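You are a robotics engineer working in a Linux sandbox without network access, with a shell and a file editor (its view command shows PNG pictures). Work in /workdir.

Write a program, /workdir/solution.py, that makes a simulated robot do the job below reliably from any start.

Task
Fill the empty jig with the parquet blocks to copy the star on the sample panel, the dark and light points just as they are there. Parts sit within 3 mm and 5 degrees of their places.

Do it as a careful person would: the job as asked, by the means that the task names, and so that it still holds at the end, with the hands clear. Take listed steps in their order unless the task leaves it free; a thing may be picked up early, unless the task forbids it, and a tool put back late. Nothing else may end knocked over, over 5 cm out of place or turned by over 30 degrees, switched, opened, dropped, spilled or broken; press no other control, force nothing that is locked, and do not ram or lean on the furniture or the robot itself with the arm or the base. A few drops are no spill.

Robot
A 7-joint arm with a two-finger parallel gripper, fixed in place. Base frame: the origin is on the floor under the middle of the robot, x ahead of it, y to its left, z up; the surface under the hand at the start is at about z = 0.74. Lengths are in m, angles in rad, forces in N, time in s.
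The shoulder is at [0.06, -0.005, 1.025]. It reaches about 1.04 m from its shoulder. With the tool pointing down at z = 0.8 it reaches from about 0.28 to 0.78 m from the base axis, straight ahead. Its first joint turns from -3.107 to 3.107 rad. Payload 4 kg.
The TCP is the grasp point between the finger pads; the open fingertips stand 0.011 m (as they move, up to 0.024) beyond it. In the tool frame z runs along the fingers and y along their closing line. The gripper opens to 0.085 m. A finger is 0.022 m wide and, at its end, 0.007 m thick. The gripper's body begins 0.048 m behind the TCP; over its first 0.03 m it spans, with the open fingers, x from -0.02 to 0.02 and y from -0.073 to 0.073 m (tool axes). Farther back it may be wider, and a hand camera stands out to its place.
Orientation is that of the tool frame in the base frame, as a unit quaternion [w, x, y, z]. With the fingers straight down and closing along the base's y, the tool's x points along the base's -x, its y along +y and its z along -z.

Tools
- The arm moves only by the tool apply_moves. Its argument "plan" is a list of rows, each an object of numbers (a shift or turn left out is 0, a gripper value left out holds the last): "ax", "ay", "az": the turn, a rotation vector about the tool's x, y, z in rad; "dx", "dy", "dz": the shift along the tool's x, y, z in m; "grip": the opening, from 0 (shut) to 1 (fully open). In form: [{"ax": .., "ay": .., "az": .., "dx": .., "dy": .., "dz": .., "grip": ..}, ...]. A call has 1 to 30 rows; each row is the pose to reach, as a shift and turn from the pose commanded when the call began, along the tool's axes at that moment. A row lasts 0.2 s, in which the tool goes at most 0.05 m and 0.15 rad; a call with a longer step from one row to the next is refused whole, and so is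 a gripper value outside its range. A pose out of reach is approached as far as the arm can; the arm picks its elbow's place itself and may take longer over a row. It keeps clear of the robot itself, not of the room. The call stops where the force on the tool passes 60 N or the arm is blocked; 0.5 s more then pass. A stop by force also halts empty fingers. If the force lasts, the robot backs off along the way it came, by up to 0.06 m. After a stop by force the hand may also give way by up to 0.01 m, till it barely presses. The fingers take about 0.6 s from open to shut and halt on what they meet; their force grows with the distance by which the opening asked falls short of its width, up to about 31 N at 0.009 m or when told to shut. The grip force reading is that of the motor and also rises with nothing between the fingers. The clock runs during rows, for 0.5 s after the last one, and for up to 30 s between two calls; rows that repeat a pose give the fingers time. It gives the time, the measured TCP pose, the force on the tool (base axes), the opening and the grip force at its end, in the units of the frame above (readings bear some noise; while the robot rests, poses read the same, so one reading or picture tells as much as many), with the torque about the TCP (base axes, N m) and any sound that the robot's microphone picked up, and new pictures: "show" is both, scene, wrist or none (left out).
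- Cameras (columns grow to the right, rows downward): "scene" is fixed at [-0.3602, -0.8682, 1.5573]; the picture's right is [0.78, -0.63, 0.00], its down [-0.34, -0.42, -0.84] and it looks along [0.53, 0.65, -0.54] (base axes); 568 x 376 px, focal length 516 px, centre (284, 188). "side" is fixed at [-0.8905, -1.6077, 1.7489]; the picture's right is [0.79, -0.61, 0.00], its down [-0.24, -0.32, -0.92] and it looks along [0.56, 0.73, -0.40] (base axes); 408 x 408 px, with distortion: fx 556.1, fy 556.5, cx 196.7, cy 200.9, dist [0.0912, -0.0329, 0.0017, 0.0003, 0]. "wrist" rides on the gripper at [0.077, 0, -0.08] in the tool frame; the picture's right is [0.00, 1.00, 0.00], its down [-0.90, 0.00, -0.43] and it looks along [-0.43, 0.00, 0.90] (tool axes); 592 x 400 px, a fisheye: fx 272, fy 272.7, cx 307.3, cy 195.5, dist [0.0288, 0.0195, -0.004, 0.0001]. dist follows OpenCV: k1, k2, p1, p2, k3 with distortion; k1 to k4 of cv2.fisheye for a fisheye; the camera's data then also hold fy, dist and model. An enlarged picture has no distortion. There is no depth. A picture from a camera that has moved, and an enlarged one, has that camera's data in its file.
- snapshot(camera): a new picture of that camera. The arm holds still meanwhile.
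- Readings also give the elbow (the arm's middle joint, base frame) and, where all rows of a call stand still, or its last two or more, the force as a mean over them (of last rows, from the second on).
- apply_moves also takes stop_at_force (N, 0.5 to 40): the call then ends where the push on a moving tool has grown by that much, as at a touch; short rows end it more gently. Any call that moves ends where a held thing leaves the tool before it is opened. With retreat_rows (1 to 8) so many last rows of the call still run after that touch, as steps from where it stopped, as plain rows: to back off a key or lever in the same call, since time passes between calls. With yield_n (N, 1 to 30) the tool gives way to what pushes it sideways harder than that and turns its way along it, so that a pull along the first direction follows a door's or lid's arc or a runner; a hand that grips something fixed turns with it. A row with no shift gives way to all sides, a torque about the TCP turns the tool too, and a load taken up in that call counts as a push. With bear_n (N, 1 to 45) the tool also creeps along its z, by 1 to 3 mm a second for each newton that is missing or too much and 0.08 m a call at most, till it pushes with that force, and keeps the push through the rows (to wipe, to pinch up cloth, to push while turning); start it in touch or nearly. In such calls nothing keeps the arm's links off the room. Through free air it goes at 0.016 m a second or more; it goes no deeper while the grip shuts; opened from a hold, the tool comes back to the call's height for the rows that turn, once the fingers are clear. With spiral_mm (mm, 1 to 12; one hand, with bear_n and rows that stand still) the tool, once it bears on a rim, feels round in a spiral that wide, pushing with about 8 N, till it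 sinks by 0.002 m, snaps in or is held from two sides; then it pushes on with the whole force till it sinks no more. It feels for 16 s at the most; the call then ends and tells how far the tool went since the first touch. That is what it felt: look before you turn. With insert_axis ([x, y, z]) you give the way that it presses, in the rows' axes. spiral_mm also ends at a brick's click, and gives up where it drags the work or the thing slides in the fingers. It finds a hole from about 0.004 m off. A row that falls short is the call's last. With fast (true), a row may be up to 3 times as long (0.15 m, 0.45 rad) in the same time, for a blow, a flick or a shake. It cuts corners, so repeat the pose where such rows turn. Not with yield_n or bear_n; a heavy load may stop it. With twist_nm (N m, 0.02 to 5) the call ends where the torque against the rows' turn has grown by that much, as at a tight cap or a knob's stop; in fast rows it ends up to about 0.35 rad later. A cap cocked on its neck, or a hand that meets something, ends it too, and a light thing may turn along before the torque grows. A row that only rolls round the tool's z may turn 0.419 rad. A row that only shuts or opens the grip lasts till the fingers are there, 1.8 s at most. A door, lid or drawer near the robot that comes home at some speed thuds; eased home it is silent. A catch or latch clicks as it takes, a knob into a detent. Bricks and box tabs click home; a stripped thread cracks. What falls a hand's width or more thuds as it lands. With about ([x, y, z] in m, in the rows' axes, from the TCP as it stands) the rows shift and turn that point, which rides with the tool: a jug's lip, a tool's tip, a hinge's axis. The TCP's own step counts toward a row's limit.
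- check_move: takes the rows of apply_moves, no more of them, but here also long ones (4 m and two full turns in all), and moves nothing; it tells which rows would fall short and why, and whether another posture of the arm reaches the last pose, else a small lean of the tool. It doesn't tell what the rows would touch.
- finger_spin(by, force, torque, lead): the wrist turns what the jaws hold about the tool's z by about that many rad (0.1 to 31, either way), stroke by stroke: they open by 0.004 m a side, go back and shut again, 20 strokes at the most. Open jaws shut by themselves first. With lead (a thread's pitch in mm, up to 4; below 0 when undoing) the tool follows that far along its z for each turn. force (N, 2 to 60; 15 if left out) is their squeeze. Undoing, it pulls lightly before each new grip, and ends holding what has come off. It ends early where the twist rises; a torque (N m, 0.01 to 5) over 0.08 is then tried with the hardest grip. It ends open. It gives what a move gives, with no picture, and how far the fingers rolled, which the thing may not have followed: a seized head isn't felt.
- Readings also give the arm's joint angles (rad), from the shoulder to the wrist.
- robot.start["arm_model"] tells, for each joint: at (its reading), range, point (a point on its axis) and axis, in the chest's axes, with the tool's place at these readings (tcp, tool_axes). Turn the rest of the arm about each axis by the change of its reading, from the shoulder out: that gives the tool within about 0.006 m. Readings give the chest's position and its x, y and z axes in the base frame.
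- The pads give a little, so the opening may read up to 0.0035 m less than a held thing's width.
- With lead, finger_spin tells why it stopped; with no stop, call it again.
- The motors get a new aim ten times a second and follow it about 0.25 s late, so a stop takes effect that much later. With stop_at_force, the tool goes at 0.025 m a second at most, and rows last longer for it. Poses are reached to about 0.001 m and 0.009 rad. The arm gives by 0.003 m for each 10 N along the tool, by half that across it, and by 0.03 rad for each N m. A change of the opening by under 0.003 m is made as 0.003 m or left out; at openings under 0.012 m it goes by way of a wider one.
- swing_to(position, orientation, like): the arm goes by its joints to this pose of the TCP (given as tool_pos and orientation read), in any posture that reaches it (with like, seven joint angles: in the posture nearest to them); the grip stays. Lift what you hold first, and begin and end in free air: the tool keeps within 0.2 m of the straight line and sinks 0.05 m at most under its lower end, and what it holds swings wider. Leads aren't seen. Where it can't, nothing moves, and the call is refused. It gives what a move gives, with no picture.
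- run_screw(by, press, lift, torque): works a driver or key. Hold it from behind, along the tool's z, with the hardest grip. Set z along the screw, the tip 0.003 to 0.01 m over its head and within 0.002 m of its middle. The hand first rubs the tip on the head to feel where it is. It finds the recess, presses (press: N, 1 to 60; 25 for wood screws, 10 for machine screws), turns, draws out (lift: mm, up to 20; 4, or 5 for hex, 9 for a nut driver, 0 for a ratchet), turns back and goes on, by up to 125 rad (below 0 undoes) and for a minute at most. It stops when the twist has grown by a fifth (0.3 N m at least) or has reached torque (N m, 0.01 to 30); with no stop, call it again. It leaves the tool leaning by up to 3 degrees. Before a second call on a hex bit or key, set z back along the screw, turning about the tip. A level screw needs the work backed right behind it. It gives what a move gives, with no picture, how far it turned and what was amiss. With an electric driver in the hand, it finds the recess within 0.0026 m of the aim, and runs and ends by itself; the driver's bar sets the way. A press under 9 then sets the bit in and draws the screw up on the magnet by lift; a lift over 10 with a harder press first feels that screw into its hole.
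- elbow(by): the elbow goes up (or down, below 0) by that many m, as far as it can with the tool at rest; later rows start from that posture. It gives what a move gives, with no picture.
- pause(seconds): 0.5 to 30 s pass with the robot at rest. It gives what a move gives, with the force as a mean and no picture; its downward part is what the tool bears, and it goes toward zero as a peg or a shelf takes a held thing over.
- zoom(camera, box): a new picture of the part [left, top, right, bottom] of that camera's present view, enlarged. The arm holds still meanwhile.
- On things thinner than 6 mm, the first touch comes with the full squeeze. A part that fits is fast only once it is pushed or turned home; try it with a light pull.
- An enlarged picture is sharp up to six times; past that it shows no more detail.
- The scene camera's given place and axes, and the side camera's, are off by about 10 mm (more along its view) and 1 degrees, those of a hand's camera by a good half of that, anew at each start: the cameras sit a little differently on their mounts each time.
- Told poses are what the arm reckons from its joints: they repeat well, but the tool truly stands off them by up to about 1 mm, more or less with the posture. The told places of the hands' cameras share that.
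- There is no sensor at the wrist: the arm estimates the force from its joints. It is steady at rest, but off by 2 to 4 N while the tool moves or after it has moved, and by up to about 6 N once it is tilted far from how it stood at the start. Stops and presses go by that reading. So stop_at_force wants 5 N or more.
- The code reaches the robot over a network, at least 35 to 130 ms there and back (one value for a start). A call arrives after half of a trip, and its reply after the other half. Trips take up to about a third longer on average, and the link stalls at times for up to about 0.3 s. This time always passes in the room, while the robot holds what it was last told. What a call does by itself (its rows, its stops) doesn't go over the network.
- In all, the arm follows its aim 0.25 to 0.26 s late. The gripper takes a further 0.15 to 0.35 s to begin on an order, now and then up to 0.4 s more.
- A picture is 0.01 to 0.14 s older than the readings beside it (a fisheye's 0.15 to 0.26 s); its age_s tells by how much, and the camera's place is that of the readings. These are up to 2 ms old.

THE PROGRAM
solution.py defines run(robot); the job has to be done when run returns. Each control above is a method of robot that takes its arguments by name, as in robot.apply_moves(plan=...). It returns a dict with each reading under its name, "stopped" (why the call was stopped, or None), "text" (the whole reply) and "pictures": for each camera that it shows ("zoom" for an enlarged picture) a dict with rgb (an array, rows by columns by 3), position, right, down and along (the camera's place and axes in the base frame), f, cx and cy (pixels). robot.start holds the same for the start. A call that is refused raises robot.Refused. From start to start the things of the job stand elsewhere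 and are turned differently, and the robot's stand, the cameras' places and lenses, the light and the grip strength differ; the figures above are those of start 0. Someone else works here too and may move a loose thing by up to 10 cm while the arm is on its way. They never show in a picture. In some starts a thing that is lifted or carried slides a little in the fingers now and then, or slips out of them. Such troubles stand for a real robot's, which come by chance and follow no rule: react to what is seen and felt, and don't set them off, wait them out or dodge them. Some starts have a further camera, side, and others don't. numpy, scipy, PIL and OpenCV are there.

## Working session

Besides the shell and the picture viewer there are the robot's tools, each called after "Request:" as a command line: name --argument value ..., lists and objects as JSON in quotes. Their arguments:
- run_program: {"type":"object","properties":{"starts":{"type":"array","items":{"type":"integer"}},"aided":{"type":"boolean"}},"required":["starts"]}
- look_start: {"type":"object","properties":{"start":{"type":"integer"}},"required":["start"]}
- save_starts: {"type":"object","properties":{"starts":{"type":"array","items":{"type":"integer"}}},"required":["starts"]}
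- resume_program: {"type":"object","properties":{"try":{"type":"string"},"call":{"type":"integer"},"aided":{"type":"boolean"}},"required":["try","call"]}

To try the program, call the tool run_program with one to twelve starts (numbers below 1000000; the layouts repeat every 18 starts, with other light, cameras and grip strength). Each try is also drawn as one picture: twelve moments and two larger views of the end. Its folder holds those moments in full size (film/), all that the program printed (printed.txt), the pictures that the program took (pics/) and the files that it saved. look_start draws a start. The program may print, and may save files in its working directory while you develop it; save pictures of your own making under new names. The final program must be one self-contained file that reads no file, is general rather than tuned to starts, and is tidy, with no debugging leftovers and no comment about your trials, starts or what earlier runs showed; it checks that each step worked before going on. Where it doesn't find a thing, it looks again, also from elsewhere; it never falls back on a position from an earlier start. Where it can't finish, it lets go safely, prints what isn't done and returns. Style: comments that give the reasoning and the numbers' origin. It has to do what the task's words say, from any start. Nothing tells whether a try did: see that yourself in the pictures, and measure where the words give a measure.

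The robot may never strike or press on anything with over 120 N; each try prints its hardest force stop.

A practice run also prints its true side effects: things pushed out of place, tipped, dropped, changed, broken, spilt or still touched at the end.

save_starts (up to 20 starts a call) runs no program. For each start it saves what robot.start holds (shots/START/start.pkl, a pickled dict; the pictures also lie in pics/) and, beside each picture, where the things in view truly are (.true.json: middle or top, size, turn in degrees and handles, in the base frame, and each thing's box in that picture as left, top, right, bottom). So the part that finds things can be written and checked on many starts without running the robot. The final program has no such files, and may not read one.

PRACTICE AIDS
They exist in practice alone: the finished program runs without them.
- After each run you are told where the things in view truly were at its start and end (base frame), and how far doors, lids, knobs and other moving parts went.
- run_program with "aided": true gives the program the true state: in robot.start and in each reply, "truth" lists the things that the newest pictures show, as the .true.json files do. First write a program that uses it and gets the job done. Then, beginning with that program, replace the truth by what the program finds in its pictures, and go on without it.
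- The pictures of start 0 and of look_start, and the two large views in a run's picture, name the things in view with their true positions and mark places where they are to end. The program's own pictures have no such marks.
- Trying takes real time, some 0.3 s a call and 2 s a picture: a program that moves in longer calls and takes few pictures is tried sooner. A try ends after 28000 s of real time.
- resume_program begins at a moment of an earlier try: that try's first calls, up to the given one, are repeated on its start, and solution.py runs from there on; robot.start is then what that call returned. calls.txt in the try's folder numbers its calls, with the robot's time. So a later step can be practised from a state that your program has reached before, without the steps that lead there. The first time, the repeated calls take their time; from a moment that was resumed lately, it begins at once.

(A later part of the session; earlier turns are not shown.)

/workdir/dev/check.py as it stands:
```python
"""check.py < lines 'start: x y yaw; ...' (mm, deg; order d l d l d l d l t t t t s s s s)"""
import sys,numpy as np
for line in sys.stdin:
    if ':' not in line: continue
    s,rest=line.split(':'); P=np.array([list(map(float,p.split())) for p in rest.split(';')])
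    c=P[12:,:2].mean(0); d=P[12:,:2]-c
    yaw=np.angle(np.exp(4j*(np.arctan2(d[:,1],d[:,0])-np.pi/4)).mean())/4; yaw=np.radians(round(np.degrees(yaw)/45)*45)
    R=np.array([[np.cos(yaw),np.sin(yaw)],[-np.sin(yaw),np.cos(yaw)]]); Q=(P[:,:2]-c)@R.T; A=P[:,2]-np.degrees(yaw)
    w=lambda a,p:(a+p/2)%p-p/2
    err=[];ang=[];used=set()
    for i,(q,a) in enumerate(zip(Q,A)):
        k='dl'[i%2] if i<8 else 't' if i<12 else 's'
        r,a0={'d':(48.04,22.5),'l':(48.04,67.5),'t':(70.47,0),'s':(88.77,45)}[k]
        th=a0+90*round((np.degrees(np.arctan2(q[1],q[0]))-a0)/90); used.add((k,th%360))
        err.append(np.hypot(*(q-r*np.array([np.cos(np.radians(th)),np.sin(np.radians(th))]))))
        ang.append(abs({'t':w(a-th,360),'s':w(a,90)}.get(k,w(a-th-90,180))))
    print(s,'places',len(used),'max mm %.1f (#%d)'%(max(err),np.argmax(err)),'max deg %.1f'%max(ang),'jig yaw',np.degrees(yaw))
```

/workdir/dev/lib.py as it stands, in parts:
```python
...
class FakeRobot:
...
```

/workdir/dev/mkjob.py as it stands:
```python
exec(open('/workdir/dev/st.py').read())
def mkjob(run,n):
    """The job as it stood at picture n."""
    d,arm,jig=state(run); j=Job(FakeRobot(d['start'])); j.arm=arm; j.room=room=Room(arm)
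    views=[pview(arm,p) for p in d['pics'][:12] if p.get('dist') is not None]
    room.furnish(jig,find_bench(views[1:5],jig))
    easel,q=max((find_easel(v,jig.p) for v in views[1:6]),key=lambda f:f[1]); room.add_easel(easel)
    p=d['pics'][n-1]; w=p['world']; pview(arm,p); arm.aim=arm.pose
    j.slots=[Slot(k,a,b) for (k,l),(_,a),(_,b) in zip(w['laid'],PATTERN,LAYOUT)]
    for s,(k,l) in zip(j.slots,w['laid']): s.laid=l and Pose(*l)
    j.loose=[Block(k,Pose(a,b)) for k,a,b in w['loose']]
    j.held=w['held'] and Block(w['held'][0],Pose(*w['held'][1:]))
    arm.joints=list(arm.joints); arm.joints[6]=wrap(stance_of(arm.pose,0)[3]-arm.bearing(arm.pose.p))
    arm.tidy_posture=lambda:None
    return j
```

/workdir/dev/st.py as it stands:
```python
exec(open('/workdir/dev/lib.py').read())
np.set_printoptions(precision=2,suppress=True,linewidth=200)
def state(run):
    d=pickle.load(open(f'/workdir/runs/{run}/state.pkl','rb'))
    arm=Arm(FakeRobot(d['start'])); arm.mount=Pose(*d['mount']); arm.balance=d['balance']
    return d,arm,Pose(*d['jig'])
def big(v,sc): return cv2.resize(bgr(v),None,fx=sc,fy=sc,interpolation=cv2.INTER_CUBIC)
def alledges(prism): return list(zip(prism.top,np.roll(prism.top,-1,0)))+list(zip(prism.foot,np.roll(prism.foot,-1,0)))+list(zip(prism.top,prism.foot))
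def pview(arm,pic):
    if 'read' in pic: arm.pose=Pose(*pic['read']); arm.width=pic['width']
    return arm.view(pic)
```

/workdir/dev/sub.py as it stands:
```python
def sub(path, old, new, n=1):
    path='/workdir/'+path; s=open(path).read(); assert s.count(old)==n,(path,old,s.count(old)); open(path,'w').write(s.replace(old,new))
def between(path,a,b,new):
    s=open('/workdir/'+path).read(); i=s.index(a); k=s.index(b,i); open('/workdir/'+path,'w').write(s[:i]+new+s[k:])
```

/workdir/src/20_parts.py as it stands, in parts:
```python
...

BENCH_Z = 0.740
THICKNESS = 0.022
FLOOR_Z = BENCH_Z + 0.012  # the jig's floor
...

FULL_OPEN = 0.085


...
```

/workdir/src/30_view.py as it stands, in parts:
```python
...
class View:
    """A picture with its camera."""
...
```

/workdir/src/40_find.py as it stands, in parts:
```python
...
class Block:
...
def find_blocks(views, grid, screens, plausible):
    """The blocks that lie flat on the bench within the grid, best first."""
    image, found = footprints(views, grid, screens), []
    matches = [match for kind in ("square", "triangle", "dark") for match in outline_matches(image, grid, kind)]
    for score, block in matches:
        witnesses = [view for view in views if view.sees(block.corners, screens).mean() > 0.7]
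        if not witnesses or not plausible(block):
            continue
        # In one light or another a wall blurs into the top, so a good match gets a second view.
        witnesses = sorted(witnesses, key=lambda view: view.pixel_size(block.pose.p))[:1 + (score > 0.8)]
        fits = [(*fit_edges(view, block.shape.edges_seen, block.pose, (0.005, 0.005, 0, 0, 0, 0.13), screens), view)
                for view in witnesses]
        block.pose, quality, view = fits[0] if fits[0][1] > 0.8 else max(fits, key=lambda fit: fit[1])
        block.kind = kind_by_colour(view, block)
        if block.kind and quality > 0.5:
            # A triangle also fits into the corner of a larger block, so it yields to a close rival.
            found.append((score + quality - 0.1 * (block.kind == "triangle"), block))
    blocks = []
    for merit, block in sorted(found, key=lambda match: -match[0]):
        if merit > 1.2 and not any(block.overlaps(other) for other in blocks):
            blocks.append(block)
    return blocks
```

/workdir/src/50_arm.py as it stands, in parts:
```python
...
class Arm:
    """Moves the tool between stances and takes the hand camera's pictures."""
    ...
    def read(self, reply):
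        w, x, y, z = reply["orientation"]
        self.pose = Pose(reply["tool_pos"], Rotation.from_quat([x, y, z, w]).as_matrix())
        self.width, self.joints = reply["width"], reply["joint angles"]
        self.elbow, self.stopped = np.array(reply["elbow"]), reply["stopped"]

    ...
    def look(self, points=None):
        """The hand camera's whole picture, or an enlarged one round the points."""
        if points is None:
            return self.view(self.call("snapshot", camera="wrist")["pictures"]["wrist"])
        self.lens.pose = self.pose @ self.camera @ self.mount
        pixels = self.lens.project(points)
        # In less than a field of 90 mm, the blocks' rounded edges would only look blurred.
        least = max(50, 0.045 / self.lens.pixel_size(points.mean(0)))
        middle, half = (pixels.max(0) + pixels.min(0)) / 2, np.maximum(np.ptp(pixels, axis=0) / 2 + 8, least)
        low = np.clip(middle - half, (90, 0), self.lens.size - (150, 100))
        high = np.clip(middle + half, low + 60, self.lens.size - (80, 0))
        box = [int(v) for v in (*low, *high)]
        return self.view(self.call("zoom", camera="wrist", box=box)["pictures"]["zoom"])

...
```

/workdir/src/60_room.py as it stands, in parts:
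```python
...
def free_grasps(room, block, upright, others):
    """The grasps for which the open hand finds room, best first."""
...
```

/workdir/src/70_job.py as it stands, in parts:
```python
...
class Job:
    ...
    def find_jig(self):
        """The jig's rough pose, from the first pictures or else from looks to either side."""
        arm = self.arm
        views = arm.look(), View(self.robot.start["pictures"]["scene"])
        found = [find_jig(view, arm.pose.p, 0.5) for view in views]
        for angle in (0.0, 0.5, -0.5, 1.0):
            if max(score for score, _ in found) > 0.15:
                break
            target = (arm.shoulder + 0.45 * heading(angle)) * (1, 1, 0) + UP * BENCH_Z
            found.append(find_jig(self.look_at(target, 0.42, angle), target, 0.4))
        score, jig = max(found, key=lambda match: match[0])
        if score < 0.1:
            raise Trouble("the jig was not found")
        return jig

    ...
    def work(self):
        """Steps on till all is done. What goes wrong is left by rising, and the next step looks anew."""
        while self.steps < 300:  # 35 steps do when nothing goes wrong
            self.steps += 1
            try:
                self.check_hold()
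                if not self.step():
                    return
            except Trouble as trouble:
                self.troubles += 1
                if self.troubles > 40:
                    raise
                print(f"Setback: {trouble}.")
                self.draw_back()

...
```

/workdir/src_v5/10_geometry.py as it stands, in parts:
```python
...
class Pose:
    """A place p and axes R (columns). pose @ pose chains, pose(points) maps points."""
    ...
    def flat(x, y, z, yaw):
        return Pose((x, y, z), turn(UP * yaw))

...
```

```bash
cd /workdir && python3 dev/check.py <<'E'
37: 233 556 159;232 467 -158;195 466 158;196 556 24;170 530 -112;170 493 113;259 492 68;259 529 -67;163 561 135;264 460 -45;265 561 45;164 461 -135;125 511 45;214 422 -45;214 601 -45;304 511 135
38: 445 205 -158;444 116 -22;418 141 113;419 178 68;508 178 -67;507 142 68;481 115 -158;482 205 -22;464 231 90;463 89 -90;534 160 0;392 160 -180;526 223 0;526 97 90;400 223 0;400 97 -90
39: 544 304 22;544 216 158;581 215 22;518 278 67;609 277 112;607 241 68;517 241 113;581 303 158;634 259 0;492 260 180;564 331 90;563 188 -90;626 323 -90;626 196 90;500 323 -90;500 196 180
40: 506 229 -67;508 191 68;445 254 -157;482 256 158;418 192 113;445 165 -23;482 165 22;418 228 -112;392 210 -180;464 139 -90;462 281 90;534 211 0;526 273 180;400 147 90;400 273 0;526 147 -90
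41: 545 256 23;545 166 -23;519 191 -67;520 229 68;607 228 -67;607 191 -112;582 164 -158;581 254 -22;564 281 90;492 211 180;634 209 0;562 138 -90;500 273 180;626 146 -90;626 273 -90;500 147 180
42: 565 -135 -23;529 -135 -158;503 -160 -113;591 -161 113;592 -197 68;503 -198 -68;529 -223 157;566 -223 -158;598 -229 -45;496 -229 -135;598 -129 45;497 -128 135;636 -179 -45;457 -179 -135;547 -89 -45;547 -268 -45
43: 276 495 67;338 431 22;301 431 -22;275 458 113;338 519 158;365 494 -67;365 457 67;302 520 -156;370 425 -45;270 426 -135;270 526 135;370 527 45;320 565 -135;410 476 -45;231 476 -45;320 387 -45
44: 458 277 -68;394 215 -21;368 242 113;369 279 -112;395 304 -157;457 241 67;431 216 -157;432 304 -22;414 331 90;342 261 180;484 259 0;414 189 -90;476 323 0;476 197 0;350 323 0;350 197 90
45: 444 219 -23;480 219 -158;505 246 68;443 309 22;417 281 68;418 244 112;481 309 -23;505 283 -68;411 314 135;512 214 -45;512 314 45;412 213 -135;372 264 45;551 264 135;462 353 -135;462 174 135
46: 338 450 157;339 361 -158;302 361 -22;276 387 113;276 423 -112;365 424 -69;366 386 68;301 450 -157;370 354 -45;370 456 45;269 455 135;270 354 -135;231 405 -135;410 405 -135;320 495 -45;320 316 -135
47: 481 309 -23;417 246 113;506 245 67;480 221 -157;418 283 -113;506 282 -68;443 219 -22;443 309 22;410 214 -135;512 213 -45;411 314 135;512 314 45;462 353 -135;462 174 135;372 264 -135;551 264 135
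48: 558 228 -67;494 164 158;469 191 113;531 255 158;495 253 22;559 190 68;531 167 -156;468 228 67;513 281 90;514 138 -90;442 209 180;584 209 0;576 273 0;576 146 180;450 273 -90;450 147 -90
E
for s in 38 39 45 48; do echo == $s; grep -n "TROUBLE\|find_stray\|rake\|drag\|park\|STOPPED\|SOUND\|measure_stray\|insert < [FN]" runs/023_start$s/trace.txt | cut -c1-150; done
```

```text
37 places 16 max mm 1.4 (#9) max deg 1.5 jig yaw 45.0
38 places 16 max mm 1.1 (#8) max deg 0.5 jig yaw 0.0
39 places 16 max mm 1.8 (#4) max deg 0.5 jig yaw 0.0
40 places 16 max mm 1.7 (#3) max deg 0.5 jig yaw 0.0
41 places 16 max mm 1.9 (#0) max deg 0.5 jig yaw 0.0
42 places 16 max mm 1.5 (#8) max deg 0.5 jig yaw -45.0
43 places 16 max mm 1.5 (#4) max deg 1.5 jig yaw -45.0
44 places 16 max mm 1.5 (#0) max deg 1.5 jig yaw 0.0
45 places 16 max mm 1.5 (#5) max deg 0.5 jig yaw 45.0
46 places 16 max mm 1.6 (#6) max deg 1.5 jig yaw 45.0
47 places 16 max mm 1.9 (#8) max deg 0.5 jig yaw 45.0
48 places 16 max mm 2.1 (#5) max deg 1.5 jig yaw 0.0
== 38
117:[204|p48] park < square@[120. 240.] []
151:[257|p59] drag > [-19.29 -42.75  12.  ] by [ 1.06 -2.13  0.  ] tw -0.030
225:[389|p94] STOPPED stopped in row 6: the held thing left the tool; the commanded pose is now t at [476.8  25.1 825.3] F [-2.4, 0.7, -0.5] w 0.0241
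226:[389|p94] step TROUBLE a light block slipped out of the fingers
233:[414|p111] drag > [44.14 17.6  12.  ] by [0.14 1.35 0.  ] tw -0.041
275:[501|p138] park < dark@[ -80. -180.] []
296:[542|p161] drag > [18.43 42.48 12.  ] by [-0.06  2.41  0.  ] tw -0.003
== 39
85:[159|p38] park < triangle@[-20. 180.] []
109:[203|p44] park < triangle@[-20. 180.] []
117:[212|p45] STOPPED stopped in row 6: the held thing left the tool; the commanded pose is now t at [573.8 381.5 825.8] F [-1.7, -0.3, -2.8] w 0.0231
118:[212|p45] step TROUBLE a triangle block slipped out of the fingers
146:[263|p61] park < square@[-20. 180.] []
219:[369|p87] STOPPED stopped in row 3: the held thing left the tool; the commanded pose is now t at [581.9 214.  814.1] F [0.7, -0.2, -1.2] w 0.0241
220:[369|p87] step TROUBLE a dark block slipped out of the fingers
223:[378|p90] find_stray < 0.80 dark@[ 16.86 -42.04] z772.8 t5.1
224:[380|p91] measure_stray < q0.97 dark@[ 18.32 -43.68] z774.0 t0.0
230:[394|p104] drag > [ -2.28 -76.55  12.  ] by [ 2.79 -0.47  0.  ] tw -0.003
235:[414|p117] drag > [76.22 -2.26 12.  ] by [0.86 2.72 0.  ] tw 0.004
240:[434|p130] drag > [76.33 -1.99 12.  ] by [0.74 2.46 0.  ] tw 0.001
245:[454|p143] drag > [76.48 -1.83 12.  ] by [0.56 2.31 0.  ] tw 0.000
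250:[474|p156] drag > [76.39 -1.72 12.  ] by [0.7  2.19 0.  ] tw 0.002
255:[494|p169] drag > [ 18.07 -43.34  12.  ] by [-0.27 -1.41  0.  ] tw 0.022
313:[607|p201] park < light@[-140.  280.] []
== 45
23:[56|p18] step TROUBLE the fingers did not get hold of the triangle block
67:[133|p34] park < square@[ 120. -180.] []
75:[142|p35] STOPPED stopped in row 5: the held thing left the tool; the commanded pose is now t at [640.5 234.2 822.4] F [-0.1, 0.9, -0.6] w 0.0392
76:[142|p35] step TROUBLE a square block slipped out of the fingers
103:[191|p48] park < square@[ 60. 280.] []
126:[231|p54] park < square@[ 100. -220.] []
149:[267|p60] park < square@[120. 280.] []
172:[306|p66] park < triangle@[  20. -340.] []
183:[320|p69] STOPPED stopped in row 7: the force on the tool changed by as much as was asked; th at [412.6 215.5 792.2] F [-0.5, 0.6, 0.7] w 0.0356
184:[321|p69] insert < False aim [0. 0.] F[ 0.5  1.  -0.8]
244:[425|p98] drag > [-17.02 -46.49  12.  ] by [-1.98  0.2   0.  ] tw 0.025
249:[444|p110] drag > [  2.29 -76.78  12.  ] by [-2.79 -0.18  0.  ] tw -0.001
307:[538|p141] STOPPED stopped in row 9: the held thing left the tool; the commanded pose is now t at [192.9 360.5 826.1] F [0.1, 2.5, 0.2] w 0.024
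308:[538|p141] step TROUBLE a dark block slipped out of the fingers
311:[546|p144] find_stray < 0.88 dark@[-132.94  263.83] z759.4 t88.6
312:[549|p145] measure_stray < q0.95 dark@[-132.85  263.78] z760.8 t89.8
315:[551|p146] measure_stray < q0.93 dark@[-133.21  263.76] z759.6 t89.7
322:[566|p146] park < dark@[-187.39 -421.1 ] ['dark']
361:[644|p176] drag > [-18.96 -46.28  12.  ] by [0.72 2.37 0.  ] tw 0.007
== 48
100:[182|p43] park < triangle@[ 20. 180.] []
123:[218|p49] park < triangle@[ 200. -220.] []
173:[291|p66] drag > [-18.42 -47.16  12.  ] by [-0.07  2.52  0.  ] tw 0.012
181:[317|p78] STOPPED stopped in row 2: the held thing left the tool; the commanded pose is now t at [390.  448.6 827.2] F [-1.9, 1.1, 0.5] w 0.0245
182:[317|p78] step TROUBLE a light block slipped out of the fingers
242:[424|p111] park < dark@[-120.  280.] []
266:[467|p118] park < dark@[ 40. 220.] []
296:[528|p145] park < light@[-20. 280.] []
315:[559|p151] drag > [77.04  1.95 12.  ] by [-1.13 -2.4   0.  ] tw -0.001
320:[583|p168] drag > [42.17 18.22 12.  ] by [2.72 0.2  0.  ] tw -0.032
325:[607|p185] drag > [-46.39  19.43  12.  ] by [ 2.45 -1.28  0.  ] tw 0.000
```

```bash
cd /workdir && cat > dev/t_reach.py <<'E'
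exec(open('/workdir/dev/mkjob.py').read())
j=mkjob('023_start42',12); j.loose=[]; room=j.room; arm=j.arm
print('shoulder',arm.shoulder, arm.upper, arm.fore, arm.hand)
room.tall=room.tall[:1]; room.low=room.low[:1]
for kind in ('square','triangle','dark'):
    for r in (0.2,0.25,0.85,0.9,0.94,0.97,1.0,1.02):
        ok=''
        for yaw in np.arange(0,2*np.pi-0.01,np.pi/8)[:{'square':4,'triangle':16,'dark':8}[kind]]:
            b=Block(kind,Pose.flat(r,0,0.762,yaw))
            g=next(free_grasps(room,b,False,[]),None)
            ok+=' %.1f'%g.cost if g else '  - '
        print(kind.ljust(8),r,ok,flush=True)
E
timeout 570 python3 dev/t_reach.py
```

```text
shoulder [ 0.06 -0.    1.02] 0.4208206506339726 0.3143881677162803 0.3095019709145646
square   0.2  0.5 0.5 0.6 0.5
square   0.25  0.3 0.3 0.3 0.4
square   0.85  0.3 0.3 0.5 0.4
square   0.9  0.5 0.6 0.8 0.7
square   0.94  0.6 0.8 1.1 0.8
square   0.97  0.8 0.8 1.6 0.8
square   1.0  0.9 1.3 2.0 1.3
square   1.02  0.9 1.7 2.9 1.7
triangle 0.2  0.8 0.7 0.7 0.5 0.5 0.5 0.6 0.6 0.8 0.7 0.7 0.5 0.5 0.5 0.6 0.6
triangle 0.25  0.6 0.5 0.4 0.4 0.3 0.3 0.3 0.5 0.6 0.5 0.4 0.4 0.3 0.3 0.3 0.5
triangle 0.85  0.9 0.8 0.5 0.4 0.3 0.3 0.5 0.8 0.9 0.8 0.5 0.4 0.3 0.3 0.5 0.8
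triangle 0.9  1.2 0.9 0.8 0.5 0.5 0.5 0.8 1.1 1.2 1.1 0.8 0.5 0.5 0.5 0.8 0.9
triangle 0.94  1.6 1.1 1.1 0.8 0.6 0.8 1.1 1.2 1.6 1.2 1.1 0.8 0.6 0.8 1.1 1.1
triangle 0.97  2.1 1.2 1.2 0.8 0.8 0.8 1.2 1.2 1.7 1.2 1.2 0.8 0.8 0.8 1.2 1.2
triangle 1.0  2.5 1.4 1.2 1.0 0.9 0.9 1.4 1.7 2.5 1.7 1.4 1.0 0.9 0.9 1.2 1.4
triangle 1.02   -  1.7 1.4 1.7 0.9 1.7  -  2.1 2.9 2.1  -  1.7 0.9 1.7 1.4 1.7
dark     0.2  0.5 0.5 0.5 0.6 0.6 0.7 0.5 0.5
dark     0.25  0.3 0.3 0.3 0.3 0.5 0.4 0.4 0.3
dark     0.85  0.3 0.3 0.3 0.5 1.0 0.5 0.4 0.3
dark     0.9  0.5 0.5 0.5 0.8 1.5 0.8 0.7 0.5
dark     0.94  0.8 0.6 0.8 1.1 2.0 1.2 0.8 0.6
dark     0.97  0.8 0.8 0.8 1.5  -  1.5 0.8 0.8
dark     1.0  0.9 0.9 0.9 1.8  -  1.9 1.0 0.9
dark     1.02  1.5 0.9 1.5 2.6  -  2.7 1.5 0.9
```

```bash
cd /workdir && cat > dev/t_js.py <<'E'
exec(open('/workdir/dev/st.py').read())
for f in sorted(glob.glob('/workdir/runs/02[23]_start*/state.pkl'))[::2]:
    run=f.split('/')[-2]; d,arm,jig=state(run); arm=Arm(FakeRobot(d['start']))
    views=pview(arm,d['pics'][0]),View(d['start']['pictures']['scene'])
    print(run,[(round(s,2),p and round(1e3*np.linalg.norm((p.p-jig.p)[:2]))) for s,p in (find_jig(v,arm.pose.p,0.5) for v in views)],flush=True)
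E
timeout 500 python3 dev/t_js.py
```

```text
022_start29 [(0.4, 3), (0.4, 27)]
022_start31 [(0.39, 2), (0.24, 6)]
022_start33 [(0.27, 11), (0.32, 21)]
022_start35 [(0.13, 3), (0.23, 21)]
023_start37 [(0.12, 281), (0.26, 54)]
023_start39 [(0.26, 14), (0.4, 20)]
023_start41 [(0.27, 7), (0.28, 19)]
023_start43 [(0.4, 3), (0.4, 26)]
023_start45 [(0.4, 9), (0.27, 28)]
023_start47 [(0.14, 71), (0.39, 25)]
```

```bash
cd /workdir && cat > /tmp/e.py <<'E'
exec(open('/workdir/dev/sub.py').read())
sub('src/20_parts.py','BENCH_Z = 0.740\n','BENCH_Z = 0.740  # as the task gives it\n')
sub('src/20_parts.py','FULL_OPEN = 0.085\n','FULL_OPEN = 0.085  # this and the hand\'s outline are from the robot\'s description\n')
sub('src/50_arm.py','''        low = np.clip(middle - half, (90, 0), self.lens.size - (150, 100))
''','''        # The picture's left and right margins, outside the fisheye's circle, are left out.
        low = np.clip(middle - half, (90, 0), self.lens.size - (150, 100))
''')
sub('src/70_job.py','''            if max(score for score, _ in found) > 0.15:
''','''            if max(score for score, _ in found) > 0.15:  # in plain view it scores 0.2 to 0.4
''')
sub('src/40_find.py','''    blocks = []
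    for merit, block in sorted(found''','''    blocks = []  # outline and edges each add up to 1 to the merit
    for merit, block in sorted(found''')
sub('src/70_job.py','''    except Trouble as trouble:
        print(f"Giving up: {trouble}.")
''','''    except Exception as error:  # whatever it is, the hand must not be left holding a block
        print(f"Giving up: {error}.")
''')
E
python3 /tmp/e.py && dev/build.sh && python3 dev/lint.py | tail -3; grep -n "#" solution.py | grep -v "# ---" | cut -c1-170 | head -120; wc solution.py; grep -n -i "open(\|pickle\|trial\|start [0-9]\|debug\|todo" solution.py
```

```text
unused globals ['run']
unknown attrs set() unused attrs set()
long lines []
103:# A stance is a tool pose as six numbers: x, y, z, the yaw of the camera's side, and the lean
104:# of the fingers from straight down as a rotation vector's x and y. The yaw is not wrapped, so
105:# a straight line between two stances never winds the last joint past its end.
153:        # Faces: the sides, then the top, then the underside.
159:        # Each edge as its two corners and the two faces that meet in it, rounded corners aside.
199:    if apparent < 2.5:  # the two edges would blur into one
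217:# Sizes were measured in enlarged hand-camera pictures and with the gripper.
219:BENCH_Z = 0.740  # as the task gives it
221:FLOOR_Z = BENCH_Z + 0.012  # the jig's floor
222:FRAME_Z = BENCH_Z + 0.022  # the top of its frame
223:LAID_Z = FLOOR_Z + THICKNESS  # the top of a block in the jig
224:INNER, OUTER = 0.08917, 0.10377  # half widths of the frame
225:SIDE = 0.052  # side of the pattern's squares and diamonds
226:SQUARE, DIAMOND, TRIANGLE = 0.0512, 0.0360, 0.0358  # widths across; a triangle's is its height
234:        self.period = period  # the least turn after which it looks the same
235:        # A grip is (closing direction, width, centre). Spare ones serve only to fetch a block.
240:            corners += [at] if ways[0] @ ways[1] < 0.5 else list(at + 0.0013 * ways)  # sharp ones are rounded off
243:        # Its edges are rounded too, and so show in pictures 0.2 mm inside each face.
249:        # Two points on each wall, at half height.
258:    # A diamond's opposite faces overlap for 15 mm. By its tips, it would be squeezed out of the fingers.
266:    # A triangle has no parallel sides: it is held between its long side and its square
267:    # corner, or at a pinch between a short side and the sharp corner facing it.
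275:POINTS = ("dark", "light")  # the diamonds, which make the star's points
277:# The jig, in a frame on the middle of its rim's top.
295:# The sample, in a frame on the bench under its star with x away from the viewer: the panel
296:# leans at 60 degrees, and a wedge (side outline drawn across its width) encloses it all.
301:FULL_OPEN = 0.085  # this and the hand's outline are from the robot's description
351:        self.pose = self.told  # where the camera truly is, as far as that is known
352:        self.tool, self.hand = None, []  # for the hand camera: the tool's pose, and what hides the view
356:        # The told centre counts from the picture's corner, arrays from the first pixel's middle.
371:            limit = 1.08  # the lens's image circle ends a little farther out
404:    STEP = 0.25  # pixels between samples across an edge
419:        # Averaging along each edge subdues grain; the root makes dark wood count like light wood.
473:    # Coarse search over all edges at once, so that one wrong edge cannot capture the fit.
487:    # Least squares on the edges found. Neighbouring points err together, so each counts
488:    # as good to a pixel only, against a prior that is good to half the spread.
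504:    on_edge = np.abs(found - scan.shifts(pose)) < max(1.0, 0.0003 / pixel)  # edges are rounded by 0.3 mm
557:        score = np.sort(total, 0)[:3].mean(0)  # the best side is left out: single bars abound
587:        # The mount is told to about 6 mm and 0.012 rad, the arm's place at each view to 0.5 mm.
646:        usable = view.sees(points) & (warmth(rgb) < 0.2)  # wood does not mark the bench's end
650:        # Nor do shadows or the robot's black stand, so nothing counts as darker than the mat.
661:    # Of several strong edges, the nearest is the bench's.
711:        light[warm < -0.2] = np.percentile(view.sample(pixels[1], light)[seen], 30)  # blue is no wood
716:        # Oak and walnut are warmer than the grey mat (by 0.22 at least), and their blurred edge
717:        # lies at half their warmth. Maple may bleach out, but is lighter by 0.6 at least.
721:        weight = seen / np.linalg.norm(planes[0] - view.pose.p, axis=2) ** 6  # near views count most
771:        for scatter in (1.5, 0.3):  # mm
786:        # In one light or another a wall blurs into the top, so a good match gets a second view.
793:            # A triangle also fits into the corner of a larger block, so it yields to a close rival.
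795:    blocks = []  # outline and edges each add up to 1 to the merit
807:    WAYS = 8  # edge directions told apart
813:        # On the root of the brightness, wood grain slopes by under 0.1 a millimetre and edges by more.
885:    # Poses start where the wood's colour shows: lying flat, leaning, or standing on a side.
928:        self.aim = self.pose  # the pose last commanded, from which rows count
929:        self.lately = self.pose  # where the tool was one row before it came to rest
930:        self.mount = Pose()  # the hand camera's true pose in its told one
931:        self.balance = np.ones(3)  # gains that take out its colour cast
973:        # The joints' ranges less a reserve; a straight wrist is singular and is kept off too.
987:        # The commanded pose is not told, so it is reckoned; readings scatter half a millimetre
988:        # round it and only keep the reckoning from drifting, except after a stop.
998:            # The arm lags its aim by a row and would cut corners, so it rests at them.
1003:            count = min(len(rows), 21)  # 21 rows turn less than half a turn
1061:        # In less than a field of 90 mm, the blocks' rounded edges would only look blurred.
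1064:        # The picture's left and right margins, outside the fisheye's circle, are left out.
1077:        # 0.2 rad inward of the fingers' direction is midway between them and the picture's top.
1086:LIFT = 0.05  # from a grasp up to the travelling height: a held block then clears laid ones by 16 mm
1087:TRAVEL_GAP = 0.010  # kept round the hand on its ways
1108:        self.tall = [(base, Pose(arm.shoulder))]  # the arm's own foot; later walls and easel
1109:        self.low = []  # the jig and the bench
1110:        self.cover = slab(0.98)  # over all that is not listed as tall; the easel is 0.97 high
1112:        self.proven = None  # the part of the bench that was seen to bear things
1121:            if frame.inverse()(self.arm.shoulder)[0] > reach:  # the open side, where the robot stands
1123:            elif warm < -0.03:  # a blue bench adjoins; its boxes and tins begin 0.1 m in
1126:            else:  # a wall
1167:            if a is start and ends[0] < needed:  # a tight start may be left, if not for a tighter spot
1179:        if held:  # should the block slip, it is to land on the bench
1225:            if upright:  # a diamond is let go with the fingertips above its neighbours, so it is held shallower
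1227:            elif pitch or roll:  # no deeper than leaves the lowest finger corner 4 mm above the bench
1230:            else:  # the fingers taper, so a shallow hold needs less room
1278:# The parts leave 1.2 mm between them if the outer ones touch the frame and the diamonds'
1279:# middles lie 48.6 mm from the centre; no part is then over 1.2 mm from its place.
1281:TOLERANCE = np.array([0.003, np.radians(5)])  # as the task gives it
1282:TOUCH = 6.0  # N: the least push that the force reading tells from its own errors
1309:        # Toward the battens that an outer part lies against.
1333:        self.doubtful = []  # what was seen, since a block was last let go, beyond the sixteen
1334:        self.held = None  # the block in the hand, with its pose in the tool's frame
1335:        self.squeeze = 0.0  # the opening asked of the fingers to hold it
1336:        self.misses = []  # stances of grasps that went wrong
1337:        self.last_seen = None  # where a block went missing
1338:        self.hunts = 0  # looks for it since then
1339:        self.due = []  # slots whose blocks may have moved since they were measured
1340:        self.inspections = 0  # looks at all laid blocks since one was last touched
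1413:            if max(score for score, _ in found) > 0.15:  # in plain view it scores 0.2 to 0.4
1432:        # The spread covers the search's steps and the lens's told place, worst along its view.
1435:        arm.balance *= floor.mean() / floor  # the jig's floor is a neutral grey
1440:        # The star is copied as one sees it who faces the sample: its top is the jig's far side.
1445:        # Views from the sides fix the camera's roll, and near ones its distance from the fingers.
1467:            # From over the jig, the star is in plain view beside the fingers.
1518:        turn_by = wrap(0.7 * self.steps, np.pi / 2)  # never twice from the same side
1537:            # A block on edge has a small outline, which fits by chance more easily.
1561:        if seen.pose.tilt < 0.15:  # one picture tells a slight tilt badly, and mostly there is none
1591:                # From outside, the camera has the nearest batten of the frame right below it.
1619:        self.misses.append(grasp.stance)  # unless the hand gets there
1642:        self.misses.append(grasp.stance)  # unless the block comes up
1645:            # A fixed thing in the fingers would show in the first centimetre of the lift.
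1648:                self.held = Block(block.kind, pose_of(grasp.stance).inverse() @ block.pose)  # the pads centre it
1662:        # Opened wide at once, the block would follow one pad; from a hair's gap it drops straight.
1681:        # A block held by its faces is stood on one edge, 0.7 rad from flat at most. That is past the
1682:        # tipping point of each kind (0.83 for a triangle on its long side), so it then falls flat.
1706:        if block.pose.tilt > 0.5:  # it leans on one finger, which is drawn out from under it
1720:        # Between the pads it can slide and pitch, but hardly move otherwise. A wide search
1721:        # may settle on the wrong edges, so it comes last.
1726:                if np.linalg.norm(block.pose.step_to(seen.pose)[3:5]) < 0.025:  # within the fit's own scatter
1773:        entry = aim.shifted(-0.0015 * slot.outward)  # outer parts come in wide of the frame
1774:        # Turned askew, the block's edges cannot be mistaken for those of the pattern below.
1794:            # A tip that catches on a neighbour tilts the block in the fingers with little force.
1798:            # Half a millimetre too far makes sure of touching the frame and the floor.
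1851:            # Neighbours outline an empty place as well; its floor is grey and darker than maple.
1860:                # A top that stands too high seems to move against the camera.
1869:        for slot in laid:  # 0.6 of the tolerance leaves over a millimetre for the error of measuring
  2016  13008 104982 solution.py
```

```bash
cd /workdir && cat > /tmp/e.py <<'E'
exec(open('/workdir/dev/sub.py').read())
sub('src/20_parts.py',"FULL_OPEN = 0.085  # this and the hand's outline are from the robot's description\n","FULL_OPEN = 0.085  # from the robot's description; the hand's outline is from that and from pictures\n")
E
python3 /tmp/e.py && dev/build.sh && python3 dev/lint.py | tail -3; tail -22 solution.py; md5sum solution.py; cp solution.py /workdir/dev/solution_clean1.txt
```

```text
unused globals ['run']
unknown attrs set() unused attrs set()
long lines []
                self.release()
        with contextlib.suppress(Trouble):
            self.draw_back()

    def faults(self):
        """What is not done, in words."""
        if not self.slots:
            return ["no block is laid"]
        faults = [f"a {slot.kind} block is " + ("off its place" if slot.laid else "not laid")
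                  for slot in self.slots if not slot.laid or slot.proud or slot.error(slot.laid) > 1]
        return faults or ["the last check was not made"] * (self.inspections < 2)


def run(robot):
    job = Job(robot)
    try:
        job.work()
    except Exception as error:  # whatever it is, the hand must not be left holding a block
        print(f"Giving up: {error}.")
    job.leave()
    faults = job.faults()
    print("Not done: " + "; ".join(faults) + "." if faults else "Done: all sixteen blocks lie in their places.")
59d4b7c5a5c101121816f6f0bb2daef7  solution.py
```

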